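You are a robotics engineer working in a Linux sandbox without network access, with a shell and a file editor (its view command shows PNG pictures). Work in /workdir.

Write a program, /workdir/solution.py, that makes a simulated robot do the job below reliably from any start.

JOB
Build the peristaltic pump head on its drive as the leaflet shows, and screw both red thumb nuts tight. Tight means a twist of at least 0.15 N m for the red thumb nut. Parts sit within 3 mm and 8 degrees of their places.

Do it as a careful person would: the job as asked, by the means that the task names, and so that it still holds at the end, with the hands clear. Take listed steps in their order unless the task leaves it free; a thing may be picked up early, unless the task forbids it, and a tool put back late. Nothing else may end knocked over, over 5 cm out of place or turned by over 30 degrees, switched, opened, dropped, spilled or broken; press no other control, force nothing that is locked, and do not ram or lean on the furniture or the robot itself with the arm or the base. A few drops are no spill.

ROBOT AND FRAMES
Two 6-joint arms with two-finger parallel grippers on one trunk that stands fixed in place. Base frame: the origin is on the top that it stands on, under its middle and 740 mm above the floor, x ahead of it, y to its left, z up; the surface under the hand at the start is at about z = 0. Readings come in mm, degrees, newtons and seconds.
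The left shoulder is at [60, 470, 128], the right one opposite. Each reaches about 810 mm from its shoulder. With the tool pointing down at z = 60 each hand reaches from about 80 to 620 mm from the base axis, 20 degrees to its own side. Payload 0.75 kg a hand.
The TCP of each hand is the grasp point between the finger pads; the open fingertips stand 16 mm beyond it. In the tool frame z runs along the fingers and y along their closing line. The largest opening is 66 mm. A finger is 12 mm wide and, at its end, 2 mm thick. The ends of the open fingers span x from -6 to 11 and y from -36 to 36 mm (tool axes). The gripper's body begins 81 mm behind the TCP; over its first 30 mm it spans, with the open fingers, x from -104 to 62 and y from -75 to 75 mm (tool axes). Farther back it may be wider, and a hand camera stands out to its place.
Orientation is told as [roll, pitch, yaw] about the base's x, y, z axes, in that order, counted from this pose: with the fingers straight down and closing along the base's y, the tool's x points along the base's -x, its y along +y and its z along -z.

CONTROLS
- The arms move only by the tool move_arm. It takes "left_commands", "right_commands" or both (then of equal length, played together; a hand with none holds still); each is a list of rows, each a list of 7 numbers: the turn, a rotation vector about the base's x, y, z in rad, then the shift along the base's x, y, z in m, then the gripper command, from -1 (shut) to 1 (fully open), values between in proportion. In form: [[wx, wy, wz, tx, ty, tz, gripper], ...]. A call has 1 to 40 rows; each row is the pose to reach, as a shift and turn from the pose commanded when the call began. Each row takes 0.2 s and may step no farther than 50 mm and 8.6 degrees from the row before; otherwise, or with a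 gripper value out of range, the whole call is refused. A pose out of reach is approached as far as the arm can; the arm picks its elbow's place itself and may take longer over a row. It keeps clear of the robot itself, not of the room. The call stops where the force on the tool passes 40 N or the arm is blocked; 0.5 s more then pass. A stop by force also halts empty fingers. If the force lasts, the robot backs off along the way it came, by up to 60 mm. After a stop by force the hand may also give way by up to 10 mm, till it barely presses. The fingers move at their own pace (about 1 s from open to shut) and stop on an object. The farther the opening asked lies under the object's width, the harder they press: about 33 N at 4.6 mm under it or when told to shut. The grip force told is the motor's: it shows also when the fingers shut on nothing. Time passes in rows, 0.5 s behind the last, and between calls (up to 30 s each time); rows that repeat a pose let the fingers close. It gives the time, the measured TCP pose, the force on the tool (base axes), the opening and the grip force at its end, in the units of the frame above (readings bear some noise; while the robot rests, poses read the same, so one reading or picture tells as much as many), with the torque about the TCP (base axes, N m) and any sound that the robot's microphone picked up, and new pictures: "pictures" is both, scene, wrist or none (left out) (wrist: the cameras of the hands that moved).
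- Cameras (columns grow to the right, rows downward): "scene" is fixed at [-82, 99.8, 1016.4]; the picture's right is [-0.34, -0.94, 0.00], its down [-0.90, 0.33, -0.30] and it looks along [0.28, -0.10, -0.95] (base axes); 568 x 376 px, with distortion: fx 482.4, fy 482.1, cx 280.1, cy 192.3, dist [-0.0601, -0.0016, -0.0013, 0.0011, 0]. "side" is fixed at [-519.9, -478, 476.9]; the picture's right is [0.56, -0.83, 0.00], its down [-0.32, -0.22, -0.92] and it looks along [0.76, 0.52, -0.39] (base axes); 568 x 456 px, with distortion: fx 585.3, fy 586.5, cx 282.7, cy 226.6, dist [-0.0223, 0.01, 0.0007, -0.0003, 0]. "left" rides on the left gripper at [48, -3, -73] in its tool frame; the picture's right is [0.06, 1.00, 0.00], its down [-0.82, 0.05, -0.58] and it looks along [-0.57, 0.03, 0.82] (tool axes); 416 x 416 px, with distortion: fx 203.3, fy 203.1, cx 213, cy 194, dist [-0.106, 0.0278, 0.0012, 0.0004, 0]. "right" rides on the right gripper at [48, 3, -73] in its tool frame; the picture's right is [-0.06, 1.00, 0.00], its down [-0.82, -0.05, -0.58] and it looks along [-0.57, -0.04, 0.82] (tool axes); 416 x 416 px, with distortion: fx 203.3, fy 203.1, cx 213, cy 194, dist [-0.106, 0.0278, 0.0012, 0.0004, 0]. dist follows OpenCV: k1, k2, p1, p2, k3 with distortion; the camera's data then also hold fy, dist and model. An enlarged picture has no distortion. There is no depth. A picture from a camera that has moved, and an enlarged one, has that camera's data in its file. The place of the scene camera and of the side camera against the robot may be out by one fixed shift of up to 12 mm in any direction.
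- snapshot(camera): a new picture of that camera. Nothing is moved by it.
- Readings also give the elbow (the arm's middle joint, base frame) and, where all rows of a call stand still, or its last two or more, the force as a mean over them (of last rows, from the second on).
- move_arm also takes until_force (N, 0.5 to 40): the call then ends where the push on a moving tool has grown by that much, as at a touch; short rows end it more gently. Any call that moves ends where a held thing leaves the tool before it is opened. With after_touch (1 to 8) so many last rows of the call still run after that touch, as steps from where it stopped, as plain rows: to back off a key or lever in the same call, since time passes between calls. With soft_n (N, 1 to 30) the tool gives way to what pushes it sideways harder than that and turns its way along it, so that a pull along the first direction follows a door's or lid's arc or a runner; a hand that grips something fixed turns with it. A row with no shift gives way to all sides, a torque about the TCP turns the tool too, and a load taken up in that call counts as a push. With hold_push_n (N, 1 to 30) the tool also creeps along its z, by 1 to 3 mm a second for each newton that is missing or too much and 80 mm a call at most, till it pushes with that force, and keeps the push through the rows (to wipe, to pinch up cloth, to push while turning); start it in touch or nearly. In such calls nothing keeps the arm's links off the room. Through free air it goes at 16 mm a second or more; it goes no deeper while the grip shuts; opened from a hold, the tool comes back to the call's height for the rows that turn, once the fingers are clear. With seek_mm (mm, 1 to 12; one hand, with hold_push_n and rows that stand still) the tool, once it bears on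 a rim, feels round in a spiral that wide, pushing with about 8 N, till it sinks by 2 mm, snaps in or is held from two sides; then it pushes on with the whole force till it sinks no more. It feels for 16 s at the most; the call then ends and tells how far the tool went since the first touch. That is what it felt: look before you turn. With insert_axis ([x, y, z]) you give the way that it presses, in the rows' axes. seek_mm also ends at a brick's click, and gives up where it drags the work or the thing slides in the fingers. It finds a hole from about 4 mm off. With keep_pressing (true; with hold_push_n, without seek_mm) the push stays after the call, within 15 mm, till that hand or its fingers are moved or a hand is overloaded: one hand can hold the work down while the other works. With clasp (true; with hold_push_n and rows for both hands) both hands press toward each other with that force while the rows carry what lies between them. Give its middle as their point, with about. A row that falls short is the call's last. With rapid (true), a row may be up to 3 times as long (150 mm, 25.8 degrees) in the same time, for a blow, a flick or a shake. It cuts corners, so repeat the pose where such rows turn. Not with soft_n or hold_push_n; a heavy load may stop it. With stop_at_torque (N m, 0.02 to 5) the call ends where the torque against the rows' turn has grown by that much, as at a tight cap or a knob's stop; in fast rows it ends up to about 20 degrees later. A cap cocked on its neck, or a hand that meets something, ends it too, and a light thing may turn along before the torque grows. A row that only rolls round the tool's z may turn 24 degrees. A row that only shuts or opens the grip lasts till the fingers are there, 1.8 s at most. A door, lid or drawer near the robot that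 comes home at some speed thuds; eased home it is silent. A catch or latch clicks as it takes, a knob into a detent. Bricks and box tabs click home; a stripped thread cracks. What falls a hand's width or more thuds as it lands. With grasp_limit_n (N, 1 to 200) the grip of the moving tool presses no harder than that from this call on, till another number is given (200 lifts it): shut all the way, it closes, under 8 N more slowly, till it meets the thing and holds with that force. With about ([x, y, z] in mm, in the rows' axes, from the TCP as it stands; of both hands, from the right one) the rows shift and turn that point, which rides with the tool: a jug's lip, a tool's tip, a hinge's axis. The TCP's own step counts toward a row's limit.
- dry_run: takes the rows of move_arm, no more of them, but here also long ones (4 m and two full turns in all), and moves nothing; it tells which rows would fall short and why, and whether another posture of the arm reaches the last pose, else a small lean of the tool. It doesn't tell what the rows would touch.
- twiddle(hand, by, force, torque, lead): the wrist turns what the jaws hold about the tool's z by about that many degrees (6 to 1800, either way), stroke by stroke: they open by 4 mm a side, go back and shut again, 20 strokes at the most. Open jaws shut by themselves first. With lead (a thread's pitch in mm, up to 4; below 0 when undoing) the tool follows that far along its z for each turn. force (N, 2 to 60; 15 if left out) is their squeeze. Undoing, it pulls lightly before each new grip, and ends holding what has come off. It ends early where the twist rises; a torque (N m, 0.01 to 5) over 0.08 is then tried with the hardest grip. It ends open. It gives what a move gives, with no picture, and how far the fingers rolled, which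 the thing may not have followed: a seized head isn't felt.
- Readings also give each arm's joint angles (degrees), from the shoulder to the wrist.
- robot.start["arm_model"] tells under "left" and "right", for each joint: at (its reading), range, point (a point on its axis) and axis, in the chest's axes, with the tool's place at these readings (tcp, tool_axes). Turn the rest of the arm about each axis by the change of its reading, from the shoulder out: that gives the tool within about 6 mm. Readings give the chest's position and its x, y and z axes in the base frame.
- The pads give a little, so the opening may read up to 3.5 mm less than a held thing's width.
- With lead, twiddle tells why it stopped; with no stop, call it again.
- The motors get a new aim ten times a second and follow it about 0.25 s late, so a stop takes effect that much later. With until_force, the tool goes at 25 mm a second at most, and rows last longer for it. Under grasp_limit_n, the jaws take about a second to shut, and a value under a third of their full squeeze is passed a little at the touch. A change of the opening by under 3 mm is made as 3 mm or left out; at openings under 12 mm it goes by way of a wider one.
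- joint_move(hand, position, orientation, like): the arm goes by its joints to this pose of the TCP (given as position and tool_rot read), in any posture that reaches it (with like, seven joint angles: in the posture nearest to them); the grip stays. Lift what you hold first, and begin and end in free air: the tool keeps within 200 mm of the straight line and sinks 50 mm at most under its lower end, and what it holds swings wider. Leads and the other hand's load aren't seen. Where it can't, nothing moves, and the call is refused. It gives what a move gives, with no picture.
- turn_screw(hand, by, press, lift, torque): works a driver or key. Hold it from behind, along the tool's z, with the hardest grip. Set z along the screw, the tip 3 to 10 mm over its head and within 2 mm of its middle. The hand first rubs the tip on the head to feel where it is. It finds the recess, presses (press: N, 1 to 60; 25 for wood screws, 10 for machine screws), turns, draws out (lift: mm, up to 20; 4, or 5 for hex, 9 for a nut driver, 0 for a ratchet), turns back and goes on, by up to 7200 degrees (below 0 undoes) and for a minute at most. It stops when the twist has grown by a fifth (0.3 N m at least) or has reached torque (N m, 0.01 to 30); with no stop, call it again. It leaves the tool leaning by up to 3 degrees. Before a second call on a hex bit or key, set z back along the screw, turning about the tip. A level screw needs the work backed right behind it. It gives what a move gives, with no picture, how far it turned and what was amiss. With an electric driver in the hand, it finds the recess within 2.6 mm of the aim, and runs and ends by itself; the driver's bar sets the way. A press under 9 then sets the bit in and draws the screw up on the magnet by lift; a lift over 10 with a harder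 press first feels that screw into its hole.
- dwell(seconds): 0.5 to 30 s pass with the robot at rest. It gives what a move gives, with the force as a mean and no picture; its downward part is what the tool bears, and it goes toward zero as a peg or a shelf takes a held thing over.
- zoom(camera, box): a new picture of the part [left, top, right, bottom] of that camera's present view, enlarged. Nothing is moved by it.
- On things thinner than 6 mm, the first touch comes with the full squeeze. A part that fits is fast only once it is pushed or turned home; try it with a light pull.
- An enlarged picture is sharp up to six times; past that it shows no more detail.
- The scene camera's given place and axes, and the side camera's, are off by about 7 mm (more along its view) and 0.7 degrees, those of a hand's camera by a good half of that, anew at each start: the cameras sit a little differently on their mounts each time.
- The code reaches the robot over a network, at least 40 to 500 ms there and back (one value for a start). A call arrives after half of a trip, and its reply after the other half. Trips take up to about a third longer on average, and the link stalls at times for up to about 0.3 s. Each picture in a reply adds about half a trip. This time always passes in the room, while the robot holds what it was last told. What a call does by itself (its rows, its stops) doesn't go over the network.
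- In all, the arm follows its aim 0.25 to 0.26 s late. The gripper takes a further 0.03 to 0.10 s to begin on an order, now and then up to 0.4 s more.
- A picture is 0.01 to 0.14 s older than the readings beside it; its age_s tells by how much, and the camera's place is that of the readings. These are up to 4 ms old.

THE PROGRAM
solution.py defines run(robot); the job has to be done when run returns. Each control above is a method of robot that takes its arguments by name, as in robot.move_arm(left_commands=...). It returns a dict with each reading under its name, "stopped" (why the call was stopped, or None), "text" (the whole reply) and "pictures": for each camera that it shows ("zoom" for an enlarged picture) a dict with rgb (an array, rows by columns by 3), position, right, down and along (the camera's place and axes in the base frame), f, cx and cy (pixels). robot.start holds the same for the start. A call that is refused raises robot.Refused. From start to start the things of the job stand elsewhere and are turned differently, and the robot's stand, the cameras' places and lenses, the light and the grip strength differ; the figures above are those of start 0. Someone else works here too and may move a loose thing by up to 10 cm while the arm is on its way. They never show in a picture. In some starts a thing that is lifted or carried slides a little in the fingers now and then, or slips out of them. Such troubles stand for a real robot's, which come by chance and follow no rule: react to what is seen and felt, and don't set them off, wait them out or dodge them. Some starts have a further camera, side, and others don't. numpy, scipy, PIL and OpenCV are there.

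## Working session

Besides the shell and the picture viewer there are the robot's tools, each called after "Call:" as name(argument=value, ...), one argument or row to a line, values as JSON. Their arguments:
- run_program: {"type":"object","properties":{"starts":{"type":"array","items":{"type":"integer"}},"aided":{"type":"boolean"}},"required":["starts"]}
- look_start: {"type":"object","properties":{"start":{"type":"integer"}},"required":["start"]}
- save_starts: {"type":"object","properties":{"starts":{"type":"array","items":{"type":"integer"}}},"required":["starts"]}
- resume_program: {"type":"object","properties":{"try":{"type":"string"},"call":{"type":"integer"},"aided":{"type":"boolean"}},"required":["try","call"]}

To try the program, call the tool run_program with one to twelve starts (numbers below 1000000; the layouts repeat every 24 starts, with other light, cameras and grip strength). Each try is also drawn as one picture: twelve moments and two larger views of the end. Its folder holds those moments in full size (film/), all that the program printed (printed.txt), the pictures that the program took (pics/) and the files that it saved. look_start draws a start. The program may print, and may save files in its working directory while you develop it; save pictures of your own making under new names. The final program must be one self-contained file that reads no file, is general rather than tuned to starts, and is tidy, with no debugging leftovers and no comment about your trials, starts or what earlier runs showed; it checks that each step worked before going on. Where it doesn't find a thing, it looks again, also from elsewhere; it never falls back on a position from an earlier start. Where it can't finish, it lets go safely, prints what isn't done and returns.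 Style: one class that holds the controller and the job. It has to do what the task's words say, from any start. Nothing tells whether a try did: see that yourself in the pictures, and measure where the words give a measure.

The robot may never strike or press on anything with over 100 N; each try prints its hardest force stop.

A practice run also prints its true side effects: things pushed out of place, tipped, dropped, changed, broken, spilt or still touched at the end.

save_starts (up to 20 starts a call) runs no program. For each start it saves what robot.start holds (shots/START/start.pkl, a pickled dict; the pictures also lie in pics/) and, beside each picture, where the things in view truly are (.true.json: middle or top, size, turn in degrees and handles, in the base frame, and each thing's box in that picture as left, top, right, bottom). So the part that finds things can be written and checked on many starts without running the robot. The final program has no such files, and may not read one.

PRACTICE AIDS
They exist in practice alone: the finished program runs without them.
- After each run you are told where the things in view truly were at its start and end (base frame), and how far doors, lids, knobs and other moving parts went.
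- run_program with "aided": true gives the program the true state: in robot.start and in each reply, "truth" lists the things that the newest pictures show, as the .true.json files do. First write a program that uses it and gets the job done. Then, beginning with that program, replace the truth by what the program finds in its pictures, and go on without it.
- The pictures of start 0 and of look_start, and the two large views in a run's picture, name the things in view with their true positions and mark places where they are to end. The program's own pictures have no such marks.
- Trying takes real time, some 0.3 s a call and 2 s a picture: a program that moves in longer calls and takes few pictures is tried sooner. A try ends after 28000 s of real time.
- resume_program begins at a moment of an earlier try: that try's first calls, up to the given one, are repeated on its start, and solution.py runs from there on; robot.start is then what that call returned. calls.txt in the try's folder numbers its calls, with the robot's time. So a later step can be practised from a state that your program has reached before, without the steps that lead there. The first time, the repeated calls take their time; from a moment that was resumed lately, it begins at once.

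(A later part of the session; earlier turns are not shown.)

```bash
cd /workdir && cat src/e_planning.py src/d_finding.py
```

```text
# ---------------------------------------------------------------- planning grips and routes

def grip_table(point, depth, across, width, play, yaws, leans, cost=0.0):
    """Ways to hold a part: this point of it lies between the pads, depth above the fingertips."""
    grips = []
    for lean in leans:
        for yaw in yaws:
            rot = about_z(yaw) @ turn([0.0, np.radians(lean), 0.0]) @ DOWN
            grips.append(SimpleNamespace(
                tool=frame(rot, point - rot @ [across, 0.0, FINGERTIP - depth]), yaw=yaw, lean=lean,
                style=(width, depth, lean), width=width, opening=min(FULL_OPENING, width + 2 * play),
                cost=cost + (abs(lean) / 15) ** 1.5))
    return grips


ALL_ROUND, LEANS = range(0, 360, 15), (0, 15, -15, 30, -30, 45, -45)
GRIPS = {
    "rotor": (grip_table((0, 0, 20), 7, 2.0, 21.0, 6, range(45, 360, 90), [0])
              + grip_table((0, 0, 3), 2, 2.5, 58.0, 4, ALL_ROUND, (*LEANS, 60, -60), 4.0)),
    "roller": (grip_table((0, 0, 12), 7, 2.5, 16.0, 6, ALL_ROUND, LEANS)
               + grip_table((0, 0, 10), 3.5, 3.0, 16.0, 6, ALL_ROUND, (45, -45), 2.0)),
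    "plate": grip_table((0, 0, 5), 4, 2.5, 58.0, 4, ALL_ROUND, LEANS[:5]),
    "cassette": grip_table((0, 62, 16), 9, 2.5, 24.0, 7, (90, 270), LEANS[:5]),
    "nut": grip_table((0, 0, 9.5), 6, 0.5, 20.4, 6, ALL_ROUND, LEANS),
}
SYMMETRY = {"rotor": 90, "roller": 15, "plate": 90, "cassette": 360, "nut": 15}
STANDOFF, WIDE_BERTH, TRAVEL_HEIGHT = 45.0, 22.0, 190.0


def backed_off(tool, length):
    return tool @ frame(None, (0, 0, -length))


def raised(pose, height):
    return frame(pose[:3, :3], pose[:3, 3] + height * UP)


def room(arm, tool, opening, things, load=None, floor=0.0):
    """How far (mm) the hand, what it holds and the forearm stay from the table and the things."""
    hand, stand = hand_shape(round(opening)), posture(arm, tool)
    points = [carry(tool, hand.skin), np.linspace(stand.elbow, stand.wrist, 12)]
    needs = [hand.room, np.full(12, 40.0)]
    if load:
        points.append(carry(tool @ load.in_tool, load.shape.skin))
        needs.append(np.zeros(len(load.shape.skin)))
    points, needs = np.vstack(points), np.concatenate(needs)
    least = min(WIDE_BERTH + 20, (points[:, 2] - floor - needs).min())
    for thing in things:
        near = ((points - middle_of(thing)) ** 2).sum(1) < (thing.shape.radius + thing.doubt + least + needs) ** 2
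        if near.any():
            apart = distance(thing.shape.solids, carry(inverse(thing.pose), points[near]))
            least = min(least, (apart - needs[near]).min() - thing.doubt)
    return least


def hold_cost(arm, part, pose, tool, opening, things, putting=False):
    """What speaks against taking a part that lies at a pose, or against putting it there."""
    stations = [raised(tool, 1.4 * way) if putting else backed_off(tool, way) for way in (0, STANDOFF / 3, STANDOFF)]
    cost = max(strain(arm, station) for station in stations)
    if cost == np.inf or any(np.linalg.norm(gap(tool, bar) * [1, 1, 1, 60, 60, 60]) < 12 for bar in part.barred):
        return np.inf
    floor = lowest(part.shape, pose)
    least = min(room(arm, station, opening, things, floor=floor if floor < 4 else 0.0) for station in stations)
    if least < 0.5:
        return np.inf
    return cost + 12 / (least + 0.5) + max(0.0, 6 - room(arm, tool, opening, [arm.guard], floor=-50)) / 1.5


def best_put(arm, part, in_tool, opening, places, things):
    """The cost and pose of the easiest way to put a held part at one of some places, and that place."""
    grip = inverse(in_tool)
    poses = [(place @ frame(about_z(spin)), place) for place in places for spin in range(0, 360, SYMMETRY[part.kind])]
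    return min([(hold_cost(arm, part, pose, pose @ grip, opening, things, True), pose, place) for pose, place in poses]
               + [(np.inf, None, None)], key=lambda option: option[0])


def best_transfer(arms, part, places, things, square=False):
    """The best way in which one hand can take a part and put it at one of some places; None if there is none."""
    styles, best = {}, SimpleNamespace(cost=np.inf)
    for grip in GRIPS[part.kind]:
        if not (square and grip.lean):
            styles.setdefault((grip.style, grip.yaw % SYMMETRY[part.kind]), []).append(grip)
    for grips in sorted(styles.values(), key=lambda grips: grips[0].cost):
        for arm in arms if grips[0].cost < best.cost else []:
            cost, grip = min(((grip.cost + hold_cost(arm, part, part.pose, part.pose @ grip.tool, grip.opening, things),
                               grip) for grip in grips), key=lambda pair: pair[0])
            if cost < best.cost:
                cost += best_put(arm, part, inverse(grip.tool), grip.opening, places, things)[0]
                if cost < best.cost:
                    best = SimpleNamespace(arm=arm, grip=grip, cost=cost)
    return best if best.cost < np.inf else None


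def sweep(arm, opening, things):
    """The least and the greatest roll (degrees) through which the wrist can turn freely where it is."""
    ends, needed = [], min(10.0, room(arm, true_pose(arm), opening, things) - 1)
    for step in (-10, 10):
        roll = roll_of(arm)
        while (roll + step) / step < 16 and room(arm, true_pose(arm, rolled(arm, arm.joints, roll + step)), opening, things) > needed:
            roll += step
        ends.append(roll)
    return ends


def free_spots(table, radius, arms, things):
    """Bare places on the table, those first that are roomy and that both hands reach."""
    bare = cv2.distanceTransform((table > 0.4).astype(np.uint8), cv2.DIST_L2, 5)[::3, ::3] * CELL
    points = np.pad(GROUND[::3, ::3][bare > radius + 6], ((0, 0), (0, 1)), constant_values=3.0)
    free = np.min([distance(thing.shape.solids, carry(inverse(thing.pose), points)) - thing.doubt for thing in things], axis=0)
    reach = np.max([np.linalg.norm((points - arm.shoulder)[:, :2], axis=1) for arm in arms], axis=0)
    spots = []
    for index in np.argsort(np.maximum(reach - 520, 0) - np.minimum(free - radius, 50)):
        if free[index] > radius + 12 and all(np.linalg.norm(points[index] - spot) > 30 for spot in spots):
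            spots.append(points[index])
            if len(spots) == 12:
                break
    return [spot * [1, 1, 0] for spot in spots]


def open_ground(arm):
    return np.array([220.0, 200.0 * arm.side])


def within_reach(arm, position, yaw):
    """Easy poses with the fingers down, as near as may be to the one asked for."""
    easy = np.append(open_ground(arm), position[2])
    for share in np.linspace(0, 1, 21):
        for change in (0, 30, -30, 60, -60, 90, -90, 135, -135, 180):
            pose = tool_pose(position + share * (easy - position), yaw + change)
            if strain(arm, pose) < 3:
                yield pose


def route(arm, goal, opening, things):
    """A path to a pose that gives everything a wide berth, except as it begins and ends; None if there is none."""
    start, chance, things = true_pose(arm), np.random.default_rng(0), [*things, arm.guard]
    ends = [(pose[:3, 3], room(arm, pose, opening, things, arm.load)) for pose in (start, goal)]

    def leg(first, last):
        least = np.inf
        for pose in glide(arm, first, last, 12.0):
            free = room(arm, pose, opening, things, arm.load)
            need = min([berth] + [at_end - 1.5 + 0.15 * np.linalg.norm(pose[:3, 3] - end) for end, at_end in ends])
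            if free < need or (strain(arm, pose) == np.inf and np.linalg.norm(pose[:3, 3] - ends[0][0]) > 30):
                return None
            least = min(least, free)
        return glide(arm, first, last, float(np.clip(1.2 * least, 12, 36)))

    def onward(pose, scatter):
        """A stop higher up, or at random one that lies aside and toward the arm's open ground."""
        rise, inward, upright = scatter * chance.random(3)
        stop = raised(pose, max(TRAVEL_HEIGHT - pose[2, 3], 0.0) * (1 - rise))
        stop[:2, 3] += inward ** 2 * (open_ground(arm) - stop[:2, 3])
        return nudged(stop, scatter * chance.normal(size=6) * [35, 35, 15, 0.1, 0.1, 0.3]
                      + np.append(np.zeros(3), upright * swing_between(pose[:3, 2], -UP)))

    def shortest(stops):
        if len(stops) < 2:
            return []
        return next(poses + shortest(stops[i:]) for i in range(len(stops) - 1, 0, -1)
                    for poses in [leg(stops[0], stops[i]) or (i == 1 and glide(arm, *stops[:2], 12.0))] if poses)

    trees = [[start]], [[goal]]       # chains of stops that lead away from either end
    for attempt in range(800):
        berth = WIDE_BERTH if attempt < 300 else WIDE_BERTH / 2
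        tree, other = trees[attempt % 2], trees[1 - attempt % 2]
        chain = tree[chance.integers(len(tree))]
        chain = chain + [onward(chain[-1], min(attempt // 2 / 12, 1.0))]
        if leg(*chain[-2:]):
            tree.append(chain)
            for link in other[:-3:-1]:
                if leg(chain[-1], link[-1]):
                    return shortest(link + chain[::-1] if attempt % 2 else chain + link[::-1])
    return None
# ---------------------------------------------------------------- finding things

CELL = 4.0
GROUND = np.stack(np.meshgrid(np.arange(-440, 680, CELL), np.arange(-640, 640, CELL), indexing="ij"), axis=-1)
COLOUR = {"rotor": "blue", "plate": "blue", "roller": "light", "nut": "red"}
# The patch that a thing of each colour makes: its height, and its least and greatest size (square mm).
PATCHES = {"blue": (14, 600, 6000), "light": (10, 130, 600), "red": (8, 90, 650), "brass": (3, 50, 900)}
# How a part may lie if it isn't upright: its tilt, and the step in which the tilt's direction is tried (degrees).
LIES = {"rotor": ((25, 60), (105, 45), (180, 360)), "plate": ((20, 60),), "roller": ((90, 30),),
        "nut": ((90, 30), (180, 360))}
SURE, LIKELY = 0.72, 0.5          # shares of an outline that must show in the pictures


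def chroma(view):
    """Red against green, blue against green, and brightness, as logarithms."""
    red, green, blue = cv2.split(np.log(cv2.GaussianBlur(view.rgb, (0, 0), 0.8) + 6))
    return np.dstack([red - green, blue - green, green])


def table_colour(view):
    values = chroma(view).reshape(-1, 3)
    values = values[(values[:, 2] > 4.2) & (np.abs(values[:, 1]) < 0.25)]
    return np.median(values[values[:, 0] < np.percentile(values[:, 0], 10) + 0.08], axis=0)


def colours(view):
    """Masks of the colours that tell the things from the table and from each other."""
    if view.masks is None:
        red, blue, light = cv2.split(chroma(view) - view.arm.table.astype(np.float32))
        table = (red < 0.11) & (np.abs(blue) < 0.13) & (light > -1.0)
        if table.mean() > 0.03:
            light -= np.median(light[table])
        view.masks = {"table": table & (light > -0.7), "blue": (blue - 0.5 * red > 0.38) & (light > -1.3),
                      "red": (red > 0.55) & (blue > -0.35), "brass": (blue < -0.36) & (red > 0.25),
                      "light": (red >= 0.11) & (red < 0.45) & (np.abs(blue) < 0.25) & (light > -0.45),
                      "dark": (light < -0.65) & (blue < 0.3) & (red < 0.55)}
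    return view.masks


def blobs(view, colour, floor=0.0):
    """The middles of those patches of a colour that have the size of a thing, the most steeply seen first."""
    level, least, most = np.add(PATCHES[colour], (floor, 0, 0))
    mask = cv2.morphologyEx(colours(view)[colour].astype(np.uint8), cv2.MORPH_CLOSE, np.ones((3, 3)))
    _, _, stats, centres = cv2.connectedComponentsWithStats(mask)
    found = []
    for area, centre in zip(stats[1:, cv2.CC_STAT_AREA], centres[1:]):
        way, right, down = rays(view, centre + [(0, 0), (1, 0), (0, 1)])
        size = area * np.linalg.norm(cross(right - way, down - way)) * ((view.pose[2, 3] - level) / way[2]) ** 2
        if area >= 12 and way[2] < -0.6 and least < size < most:
            found.append((way[2], tuple(centre)))
    return [centre for _, centre in sorted(found)]


def chart(views, colour, level, screens):
    """A map of a level plane: 1 where the views show this colour, -1 where another, 0 where none sees it."""
    points = np.dstack([GROUND, np.full(GROUND.shape[:2], level)])
    votes, weights = 0.0, 1e-3
    for view in views:
        clear = np.ones(view.rgb.shape[:2], np.float32)
        for shape, pose, _ in [*screens, *view.screens]:
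            corners = carry(pose, shape.skin)
            corners = corners[(corners - view.pose[:3, 3]) @ view.pose[:3, 2] > 5]
            if len(corners):
                cv2.fillConvexPoly(clear, cv2.convexHull(project(view, corners).astype(np.int32)), 0)
        pixels = project(view, points)
        weight = sampled(clear, pixels) * np.maximum(unit(view.pose[:3, 3] - points)[..., 2] - 0.45, 0) ** 2
        votes = votes + weight * sampled(2 * colours(view)[colour].astype(np.float32) - 1, pixels)
        weights = weights + weight
    return (votes / weights).astype(np.float32)


def best_match(ground, stencil, radius):
    """The pose at which a map agrees best with a stencil (weights as a function of x and y), and how well."""
    steps = np.arange(-(radius // CELL), radius // CELL + 1) * CELL
    cells = np.stack(np.meshgrid(steps, steps, [0.0], indexing="ij"), axis=-1)[:, :, 0]
    best = (-1.0, None)
    for yaw in range(0, 360, 3):
        weights = stencil(cells @ about_z(yaw)).astype(np.float32)
        scores = cv2.filter2D(ground, -1, weights / np.abs(weights).sum(), borderType=cv2.BORDER_CONSTANT)
        cell = np.unravel_index(scores.argmax(), scores.shape)
        if scores[cell] > best[0]:
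            best = (float(scores[cell]), frame(about_z(yaw), (*GROUND[cell], 0.0)))
    return best


def leaflet_stencil(points):
    """Bare table before the leaflet's front edge and beside its corners, and none behind the edge."""
    aside, behind = np.abs(points[..., 0]) - 210, points[..., 1] + 96
    return ((aside < 0) * ((-24 < behind) & (behind < 0)) - 1.0 * ((aside < 0) & (0 < behind) & (behind < 24))
            + 4.0 * ((4 < aside) & (aside < 40) & (-8 < behind) & (behind < 20)))


def cassette_stencil(points):
    outside = distance(SHAPES["cassette"].solids, points + [0, 0, 25])
    return 1.5 * (outside < -0.5) - 1.0 * ((9 < outside) & (outside < 16))


def rest_stencil(points):
    outside = distance(SHAPES["rest"].solids, points + [0, 0, 1])
    return 1.0 * ((5 < outside) & (outside < 16)) - 0.8 * (outside < -0.5)


def merit(fit):
    """By how many the edge samples that show outnumber those that don't."""
    return fit.count * (2 - 1 / fit.share) if fit.count else -np.inf


def filled(view, kind, pose, colour=None):
    """The share of a thing's silhouette that has its own colour, or the one given."""
    shape, inside = SHAPES[kind].rough or SHAPES[kind], np.zeros(view.rgb.shape[:2], np.uint8)
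    cv2.fillConvexPoly(inside, cv2.convexHull(np.round(project(view, carry(pose, shape.skin))).astype(np.int32)), 1)
    inside = cv2.erode(inside, np.ones((3, 3))) > 0
    masks = colours(view)
    return masks[colour or COLOUR[kind]][inside].sum() / (inside.sum() - 0.7 * masks["dark"][inside].sum() + 1)


def best_fit(kind, guesses, view, reach, spread, screens=()):
    """The best of the fits from several guesses; a disc's pins or holes are tried all round."""
    shape, distinct = SHAPES[kind], []
    fits = [fit_shape(shape, guess, view, (reach, (reach + 2.6) / 2, 2.6), spread, screens) for guess in guesses]
    for fit in sorted(fits, key=merit, reverse=True):
        if len(distinct) < 3 and all(np.linalg.norm(gap(fit.pose, other.pose)[3:]) > 0.15 for other in distinct):
            distinct.append(fit)
    if kind in ("rotor", "plate"):
        spun = [fit_shape(shape, fit.pose @ frame(about_z(yaw)), view, (1.6,), spread, screens)
                for fit in distinct for yaw in range(-45, 45, 6)]
        distinct = sorted(spun, key=merit)[-3:]
    return max((fit_shape(shape, fit.pose, view, (2.0, 1.0, 0.6), spread, screens) for fit in distinct), key=merit)


def fit_held(part, view):
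    """A held part's pose in the tool's frame; it may have slid or tipped between the pads."""
    kind = "held roller" if part.kind == "roller" else part.kind
    fit = fit_shape(SHAPES[kind], part.in_tool, view, (4, 2, 1, 0.6), (3, 0.5, 2, 1, 3, 3))
    if fit.share > 0.8:
        return fit
    pads = frame(None, (0, 0, 10))
    guesses = [pads @ frame(turn([0, tip, 0]), (x, 0, z)) @ inverse(pads) @ part.in_tool
               for x, z in ((0, 0), (0, 4), (4, 0), (-4, 0)) for tip in (0.0, 0.08, -0.08, 0.22, -0.22)]
    other = best_fit(kind, guesses, view, 3.0, (4, 0.5, 4, 1, 6, 4))
    return other if merit(other) > merit(fit) + 15 else fit


def fit_drive(kind, view, pixel, height):
    """The drive's pose, given the pixel of a point on its shaft."""
    x, y, _ = on_level(view, [pixel], height)[0]
    guesses = [frame(about_z(yaw), (x, y, 0.0)) for yaw in range(0, 360, 15)]
    return best_fit(kind, guesses, view, 12.0, (5, 5, 12, 4, 4, 10))


def recognise(view, kinds, pixel, screens):
    """The part of one of some kinds that a picture shows at a pixel, however it lies; None if there is none."""
    def resting(kind, rot):
        shape = SHAPES[kind]
        height = ((shape.middle - shape.skin) @ rot[2]).max() + (12 if kind == "plate" else 0)
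        return frame(rot, on_level(view, [pixel], height)[0] - rot @ shape.middle)

    best = None
    for askew in (False, True):
        for kind in kinds:
            rots = [turn(np.radians(tilt) * about_z(heading)[0]) for tilt, step in LIES[kind]
                    for heading in range(0, 360, step)] if askew else [np.eye(3)]
            guesses = [pose for pose in (resting(kind, rot) for rot in rots) if filled(view, kind, pose) > 0.45]
            if guesses:
                spread = (6, 6, 10 if kind == "plate" else 4, *((10, 10) if askew else (1.5, 1.5)), 10)
                fit = best_fit(kind, guesses, view, SHAPES[kind].radius / 5 + 2, spread, screens)
                fit.kind, fit.merit = kind, merit(fit) * (0.8 if askew else 1.0)
                if fit.share > LIKELY and fit.count >= 40 and filled(view, kind, fit.pose) > 0.6 \
                        and (not best or fit.merit > best.merit):
                    best = fit
        if best and best.share > (SURE if len(kinds) == 1 else 0.92):
            break
    return best
```

Call:
run_program(
  starts=[146,148,154],
)

```text
start 146: the program ran to its end; ended at 631 s after 452 calls; force stops 0; side effects: none; picture: runs/029_start146/film.png
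truly, at the start (base frame, mm): pump drive middle [149.0, -66.0, 58.0], turned 94.0 degrees; rotor middle [2.0, 128.0, 16.0], turned 111.0 degrees; rotor plate middle [236.0, 230.0, 22.0], turned 93.0 degrees; roller middle [280.0, -106.0, 10.0], turned -178.0 degrees; roller middle [127.0, 71.0, 10.0], turned 13.0 degrees; roller middle [86.0, 260.0, 10.0], turned 160.0 degrees; roller middle [198.0, 354.0, 10.0], turned -91.0 degrees; tube cassette middle [30.0, -284.0, 13.0], turned 116.0 degrees; red thumb nut middle [319.0, -154.0, 7.0], turned -72.0 degrees; red thumb nut middle [210.0, -340.0, 7.0], turned 115.0 degrees; rotor rest middle [238.0, 186.0, 9.0], turned 93.0 degrees
truly, at the end (base frame, mm): pump drive middle [149.0, -68.0, 58.0], turned 95.0 degrees; rotor middle [163.0, -67.0, 85.0], turned 5.0 degrees; rotor plate middle [163.0, -67.0, 99.0], turned 95.0 degrees; roller middle [165.0, -87.0, 85.0], turned -70.0 degrees; roller middle [183.0, -65.0, 85.0], turned -161.0 degrees; roller middle [142.0, -69.0, 85.0], turned 89.0 degrees; roller middle [161.0, -46.0, 85.0], turned -99.0 degrees; tube cassette middle [149.0, -68.0, 79.0], turned 95.0 degrees; red thumb nut middle [162.0, -67.0, 110.0], turned 4.0 degrees; red thumb nut middle [99.0, -72.0, 99.0], turned -66.0 degrees; rotor rest middle [238.0, 186.0, 9.0], turned 93.0 degrees
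done 9

start 148: the program ran to its end; ended at 789 s after 471 calls; force stops 0; side effects: none; picture: runs/029_start148/film.png
truly, at the start (base frame, mm): pump drive middle [276.0, 93.0, 58.0], turned 1.0 degrees; rotor middle [122.0, -23.0, 24.0], turned -95.0 degrees; rotor plate middle [285.0, -185.0, 22.0], turned -69.0 degrees; roller middle [65.0, -89.0, 10.0], turned 81.0 degrees; roller middle [74.0, -284.0, 10.0], turned 18.0 degrees; roller middle [48.0, -230.0, 10.0], turned -175.0 degrees; roller middle [216.0, -317.0, 10.0], turned 16.0 degrees; tube cassette middle [53.0, 228.0, 13.0], turned 22.0 degrees; red thumb nut middle [158.0, 194.0, 7.0], turned 145.0 degrees; red thumb nut middle [153.0, -18.0, 7.0], turned -81.0 degrees; pump head leaflet middle [476.0, -40.0, 133.0], turned -89.0 degrees; rotor rest middle [269.0, -144.0, 9.0], turned -69.0 degrees
truly, at the end (base frame, mm): pump drive middle [275.0, 94.0, 58.0], turned 2.0 degrees; rotor middle [275.0, 80.0, 85.0], turned -178.0 degrees; rotor plate middle [275.0, 80.0, 99.0], turned -88.0 degrees; roller middle [274.0, 100.0, 85.0], turned -170.0 degrees; roller middle [276.0, 59.0, 85.0], turned 138.0 degrees; roller middle [296.0, 80.0, 85.0], turned -25.0 degrees; roller middle [254.0, 79.0, 85.0], turned -162.0 degrees; tube cassette middle [275.0, 93.0, 79.0], turned 1.0 degrees; red thumb nut middle [273.0, 144.0, 99.0], turned 102.0 degrees; red thumb nut middle [275.0, 80.0, 110.0], turned -124.0 degrees; rotor rest middle [269.0, -144.0, 9.0], turned -69.0 degrees
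the drive had to be looked for anew
the drive had to be looked for anew
done 9

start 154: the program ran to its end; ended at 548 s after 341 calls; force stops 0; side effects: none; picture: runs/029_start154/film.png
truly, at the start (base frame, mm): pump drive middle [223.0, 10.0, 58.0], turned -103.0 degrees; rotor middle [251.0, -346.0, 25.0], turned 170.0 degrees; rotor plate middle [173.0, -223.0, 22.0], turned -90.0 degrees; roller middle [286.0, -349.0, 10.0], turned -43.0 degrees; roller middle [35.0, -267.0, 10.0], turned -26.0 degrees; roller middle [115.0, -325.0, 10.0], turned 44.0 degrees; roller middle [4.0, -105.0, 10.0], turned 86.0 degrees; tube cassette middle [100.0, 218.0, 13.0], turned 87.0 degrees; red thumb nut middle [250.0, 193.0, 7.0], turned 175.0 degrees; red thumb nut middle [6.0, 125.0, 7.0], turned -179.0 degrees; rotor rest middle [173.0, -179.0, 9.0], turned -90.0 degrees; pump head leaflet middle [462.0, 25.0, 133.0], turned -100.0 degrees
truly, at the end (base frame, mm): pump drive middle [223.0, 10.0, 58.0], turned -103.0 degrees; rotor middle [210.0, 13.0, 85.0], turned -103.0 degrees; rotor plate middle [209.0, 13.0, 99.0], turned -13.0 degrees; roller middle [214.0, 33.0, 85.0], turned 4.0 degrees; roller middle [189.0, 18.0, 85.0], turned -9.0 degrees; roller middle [230.0, 8.0, 85.0], turned -45.0 degrees; roller middle [205.0, -7.0, 85.0], turned -78.0 degrees; tube cassette middle [100.0, 218.0, 13.0], turned 87.0 degrees; red thumb nut middle [250.0, 193.0, 7.0], turned 175.0 degrees; red thumb nut middle [6.0, 125.0, 7.0], turned -179.0 degrees; rotor rest middle [173.0, -179.0, 9.0], turned -90.0 degrees
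Gave up: the cassette doesn't go on. Not done: cassette, nut, nut.
done 6
```

```bash
cd /workdir; cat tr.sh; grep -n "CHECKPOINT" runs/029_start154/trace.txt; awk '/fit_part cassette/{f=1} f' runs/029_start154/trace.txt | cut -c1-200 | head -60; grep -n "cpu" runs/029_*/trace.txt
```

```text
#!/bin/bash
# tr.sh RUN FROM TO : trace lines of calls FROM..TO, compact
awk -v a=$2 -v b=$3 '$1>=a && $1<=b' runs/$1/trace.txt | sed 's/ err \[.*//; s/  */ /g; s/\[ /[/g; s/ \]/]/g' | grep -v "^ *[0-9]* *<\(press_on\|may_go\|examine\|find\)\|>find\|>take_stock\|>check_load\|>check_base\|>may_go" | cut -c1-${4:-150}
79: 23   CHECKPOINT 23
264: 88   CHECKPOINT 88
337:115   CHECKPOINT 115
408:138   CHECKPOINT 138
483:164   CHECKPOINT 164
557:190   CHECKPOINT 190
637:219   CHECKPOINT 219
219   >fit_part cassette
219    >fetch cassette [[210.4  13.2  65.3]]
219     >find cassette
219     <find cassette[116. 220.   0.]
219     >take L cassette[116. 220.   0.] grip(24.0, 9, 0)/90
219      >travel L [ 51.9 226.7  68. ] 38.0
219       >park R
219        >travel R [ 200. -360.  300.] 66.0
220         mv 15 went [  -6.  -374.4  152.1] off [ 0.8  0.5 -1.8 -0.1  0.3  0.4] F [ 0.7  2.1 -2.4] w 66.0 j-11 M-0.03 
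221       mv 21 went [-149.5 -132.1 -233.2] off [-1.1 -0.1 -1.4 -0.4  0.1  0. ] F [ 0.3 -0.6  2.9] w 38.1 j95 M0.09 
221      >examine L cassette[116. 220.   0.]
222       fit cassette* 0.29/42 at [121.1 218.1   3.2] yaw 86.4 tilt 0.3 d [ 5.1 -1.9  3.2  0.2  0.3  2.4] err [0.58 0.4  0.91 1.25 1.25 0.39] 0.1s
222       >forget cassette[116. 220.   0.]
222      <examine False
222      >review L [103.  221.4  13. ] cassette[116. 220.   0.]
223       >take_stock [.]
223    >fetch cassette [[210.4  13.2  65.3]]
223     >find cassette
223     <find cassette[116. 220.   0.]
223     >take L cassette[116. 220.   0.] grip(24.0, 9, 0)/90
223      >travel L [ 51.6 223.4  68. ] 38.0
224       mv 1 went [ 0.5 -3.9  0.4] off [-0.3 -0.6 -1.1 -0.3 -0.2  0. ] F [ 1.7  5.2 -1.6] w 38.1 j91 M0.02 
224      >examine L cassette[116. 220.   0.]
225       fit cassette* 0.30/43 at [121.2 218.4   2.4] yaw 86.9 tilt 0.1 d [ 5.2 -1.6  2.4  0.1 -0.  -0.1] err [0.55 0.38 0.86 1.23 1.2  0.37] 0.1s
225       >forget cassette[116. 220.   0.]
225      <examine False
225      >review L [103.  220.7  13. ] cassette[116. 220.   0.]
226       >take_stock [.]
226    >fetch cassette [[210.4  13.2  65.3]]
226     >find cassette
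226     <find cassette[116. 220.   0.]
226     >take L cassette[116. 220.   0.] grip(24.0, 9, 0)/90
226      >travel L [ 51.6 223.4  68. ] 38.0
227       mv 1 went [-0.2 -0.1  0.7] off [-0.5 -0.7 -0.4 -0.2 -0.1  0. ] F [-0.3  2.  -1.5] w 38.1 j91 M-0.02 
227      >examine L cassette[116. 220.   0.]
228       fit cassette* 0.30/44 at [121.4 218.4   2.3] yaw 87.0 tilt 0.4 d [ 5.4 -1.6  2.3  0.1 -0.4  0. ] err [0.58 0.38 0.87 1.23 1.23 0.36] 0.1s
228       >forget cassette[116. 220.   0.]
228      <examine False
228      >review L [103.  220.7  13. ] cassette[116. 220.   0.]
229       >take_stock [.]
229    >fetch cassette [[210.4  13.2  65.3]]
229     >find cassette
229     <find cassette[116. 220.   0.]
229     >take L cassette[116. 220.   0.] grip(24.0, 9, 0)/90
229      >travel L [ 51.6 223.4  68. ] 38.0
230       mv 1 went [-0.3  0.3  0.7] off [-0.9 -0.4  0.4  0.   0.   0. ] F [-1.  -1.2 -4.3] w 38.1 j92 M-0.05 
230      >examine L cassette[116. 220.   0.]
231       fit cassette* 0.32/46 at [121.2 218.2   2.7] yaw 87.0 tilt 0.1 d [ 5.2 -1.8  2.7 -0.1 -0.   0. ] err [0.58 0.39 0.87 1.22 1.24 0.35] 0.1s
231       >forget cassette[116. 220.   0.]
231      <examine False
231      >review L [103.  220.7  13. ] cassette[116. 220.   0.]
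232       >take_stock [.]
232    >fetch cassette [[210.4  13.2  65.3]]
232     >find cassette
232     <find cassette[116. 220.   0.]
232     >take L cassette[116. 220.   0.] grip(24.0, 9, 0)/90
232      >travel L [ 51.5 220.   68. ] 38.0
233       mv 1 went [ 0.6 -1.3 -1.1] off [-0.2  1.6 -0.7  0.3  0.  -0.4] F [-0.5  4.8  1. ] w 38.1 j89 M-0.08 
233      >examine L cassette[116. 220.   0.]
234       fit cassette* 0.30/44 at [121.4 218.9   2.3] yaw 87.3 tilt 0.3 d [ 5.4 -1.1  2.3  0.1 -0.3 -2.7] err [0.57 0.37 0.84 1.24 1.22 0.38] 0.1s
runs/029_start146/trace.txt:1036:452 cpu 58
runs/029_start148/trace.txt:1158:471 cpu 90
runs/029_start154/trace.txt:1128:341 cpu 88
```

View /workdir/runs/029_start154/film.png

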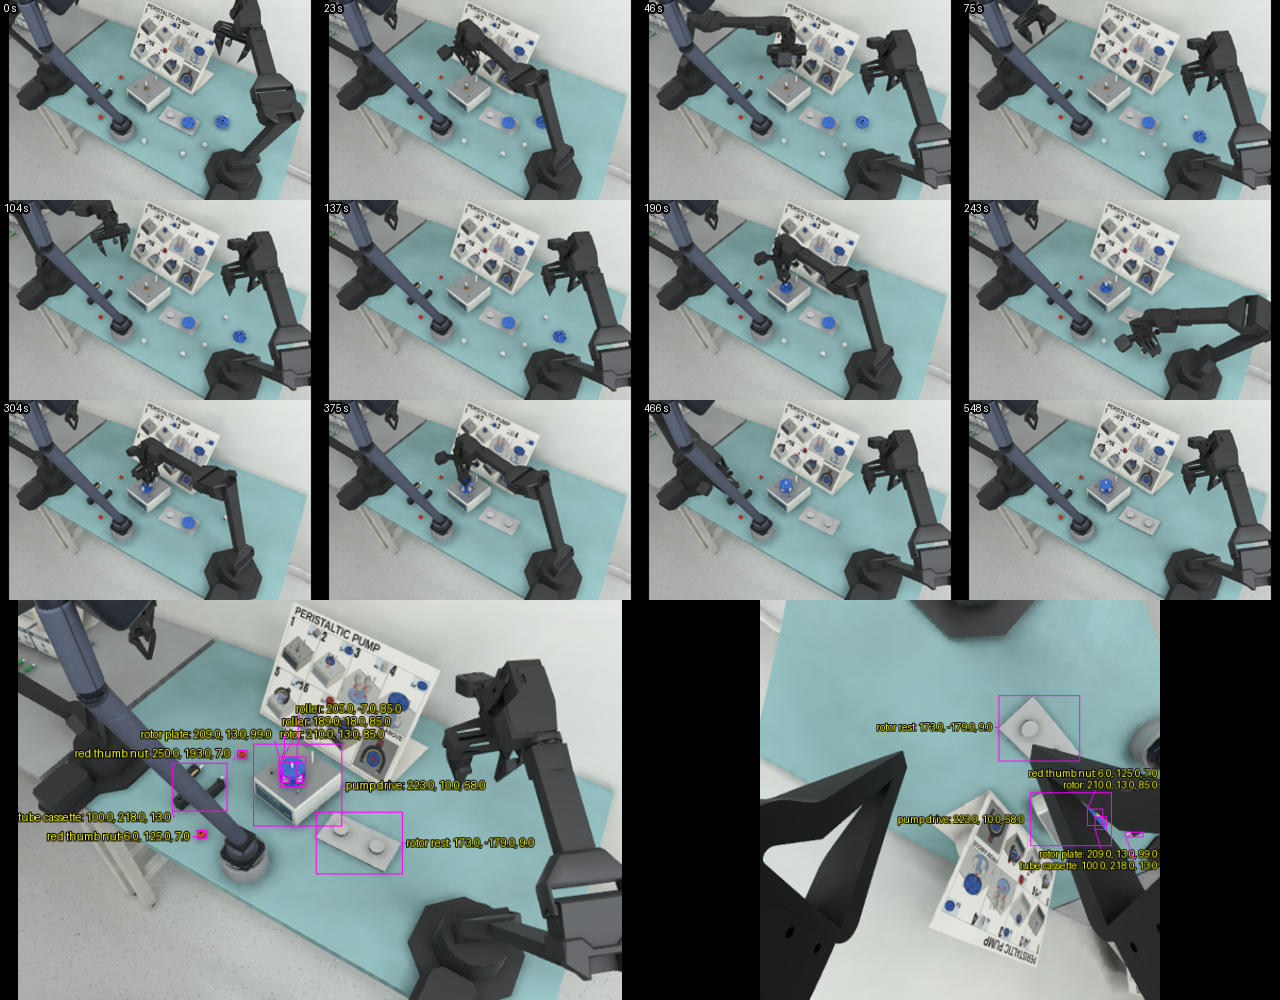

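```bash
cd /workdir && export OMP_NUM_THREADS=1; cat fitpics.py; python3 fitpics.py 029_start154 /tmp/a.png 222 222:r; grep -n "looked for anew" -B12 runs/029_start148/trace.txt | cut -c1-190 | head -60
```

```text
import sys, pickle, numpy as np, cv2
# fitpics.py RUN OUT n1 n2 ... : pictures of the fits made after these calls (n or n:index)
run, out = sys.argv[1:3]
log = pickle.load(open('runs/%s/log.pkl' % run, 'rb'))
ims = []
for a in sys.argv[3:]:
    n, _, i = a.partition(':')
    fs = [e for e in log if e['call'] == 'note' and e['tag'] == 'fit' and e['n'] == int(n)]
    if fs and i != 'r':
        e = fs[int(i or 0)]
        im = cv2.resize(np.ascontiguousarray(e['rgb'][:, :, ::-1]), (480, 480), interpolation=cv2.INTER_CUBIC); k = 480 / e['rgb'].shape[0]
        for p, g in zip(e['px'], e['good']): cv2.circle(im, tuple(np.round((p + .5) * k - .5).astype(int).tolist()), 1, (0, 255, 0) if g else (0, 0, 255), -1)
        cv2.putText(im, '%s %s %.2f' % (a, e['kind'], e['share']), (4, 16), 0, .55, (0, 255, 255), 2)
    else:
        e = [e for e in log if e.get('n') == int(n) and 'r' in e][0]
        im = cv2.resize(np.ascontiguousarray(list(e['r']['pictures'].values())[0]['rgb'][:, :, ::-1]).astype(np.uint8), (480, 480), interpolation=cv2.INTER_CUBIC)
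        cv2.putText(im, a, (4, 16), 0, .55, (0, 255, 255), 2)
    ims.append(im)
c = min(3, len(ims)); ims += [np.zeros_like(ims[0])] * (-len(ims) % c)
cv2.imwrite(out, np.vstack([np.hstack(ims[i:i + c]) for i in range(0, len(ims), c)]))
386-134      mv 18 went [233.8 165.3  85.4] off [ 0.7  0.  -2.8 -0.1  0.1 -0.1] F [-3.1  3.9  0.3] w 14.6 j119 M0.00 
387-134     >line_up L rotor[271.6  80.8  67.1] [ 0. 21.  6.] 30.0
388-134      >check_load L
389-135       fit held roller 0.95/79 at [ 1.9  0.1 23.2] yaw -54.2 tilt 179.8 d [ 0.1 -0.   0.1  0.   0.2 -0. ] err [0.2  0.12 0.39 0.46 0.42 3.  ] 0.0s
390-135      >check_base L rotor[271.6  80.8  67.1]
391-136       fit drive 0.45/157 at [272.   80.4  -0.6] yaw 0.5 tilt 0.7 d [ 0.9 -1.1  1.3 -0.3  0.2 -0.8] err [0.23 0.15 0.18 0.14 0.2  0.1 ] 0.1s
392-136       >face [271.1  81.5  -2. ] 270
393-136        >go_over L [232.4 152.7  -2. ] 268.0 -61.5
394-136         >travel L [232.4 152.7 268. ] 66.0
395-137          mv 23 went [-58.6  69.7 135.5] off [ 0.6 -1.9  0.6 -0.1 -0.1 -0.2] F [ 4.5 -6.5  2.9] w 14.6 j0 M-0.03 
396-137       <face L
397-138       >sight_drive L .
398:138    PRINT the drive had to be looked for anew
--
403-139     >line_up L rotor[271.6  80.8  67.1] [ 0. 21.  6.] 30.0
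404-139      >check_load L
405-140       fit held roller 0.78/65 at [ 1.5  0.1 24.7] yaw -171.7 tilt 176.5 d [-0.4  0.   1.5  0.4  3.4 -0.2] err [0.24 0.12 0.47 0.51 0.49 2.97] 0.0s
406-140       fit held roller* 0.81/68 at [ 1.4  0.1 25. ] yaw -167.9 tilt 176.2 d [-0.5 -0.   1.8  0.3  3.7 -0.3] err [0.24 0.12 0.46 0.53 0.48 3.9 ] 0.3s
407-140      >check_base L rotor[271.6  80.8  67.1]
408-141       fit drive 0.46/153 at [272.2  80.3  -0.1] yaw 0.6 tilt 0.6 d [ 1.1 -1.3  1.8 -0.3  0.1 -0.7] err [0.22 0.16 0.17 0.17 0.19 0.1 ] 0.1s
409-141       >face [271.1  81.5  -2. ] 270
410-141        >go_over L [232.4 152.7  -2. ] 268.0 -61.5
411-141         >travel L [232.4 152.7 268. ] 66.0
412-142          mv 22 went [-57.4  71.3 131.3] off [ 1.  -0.3 -0.   0.1 -0.2  0.1] F [ 3.9 -7.4  2.9] w 14.6 j-0 M-0.01 
413-142       <face L
414-143       >sight_drive L .
415:143    PRINT the drive had to be looked for anew
```

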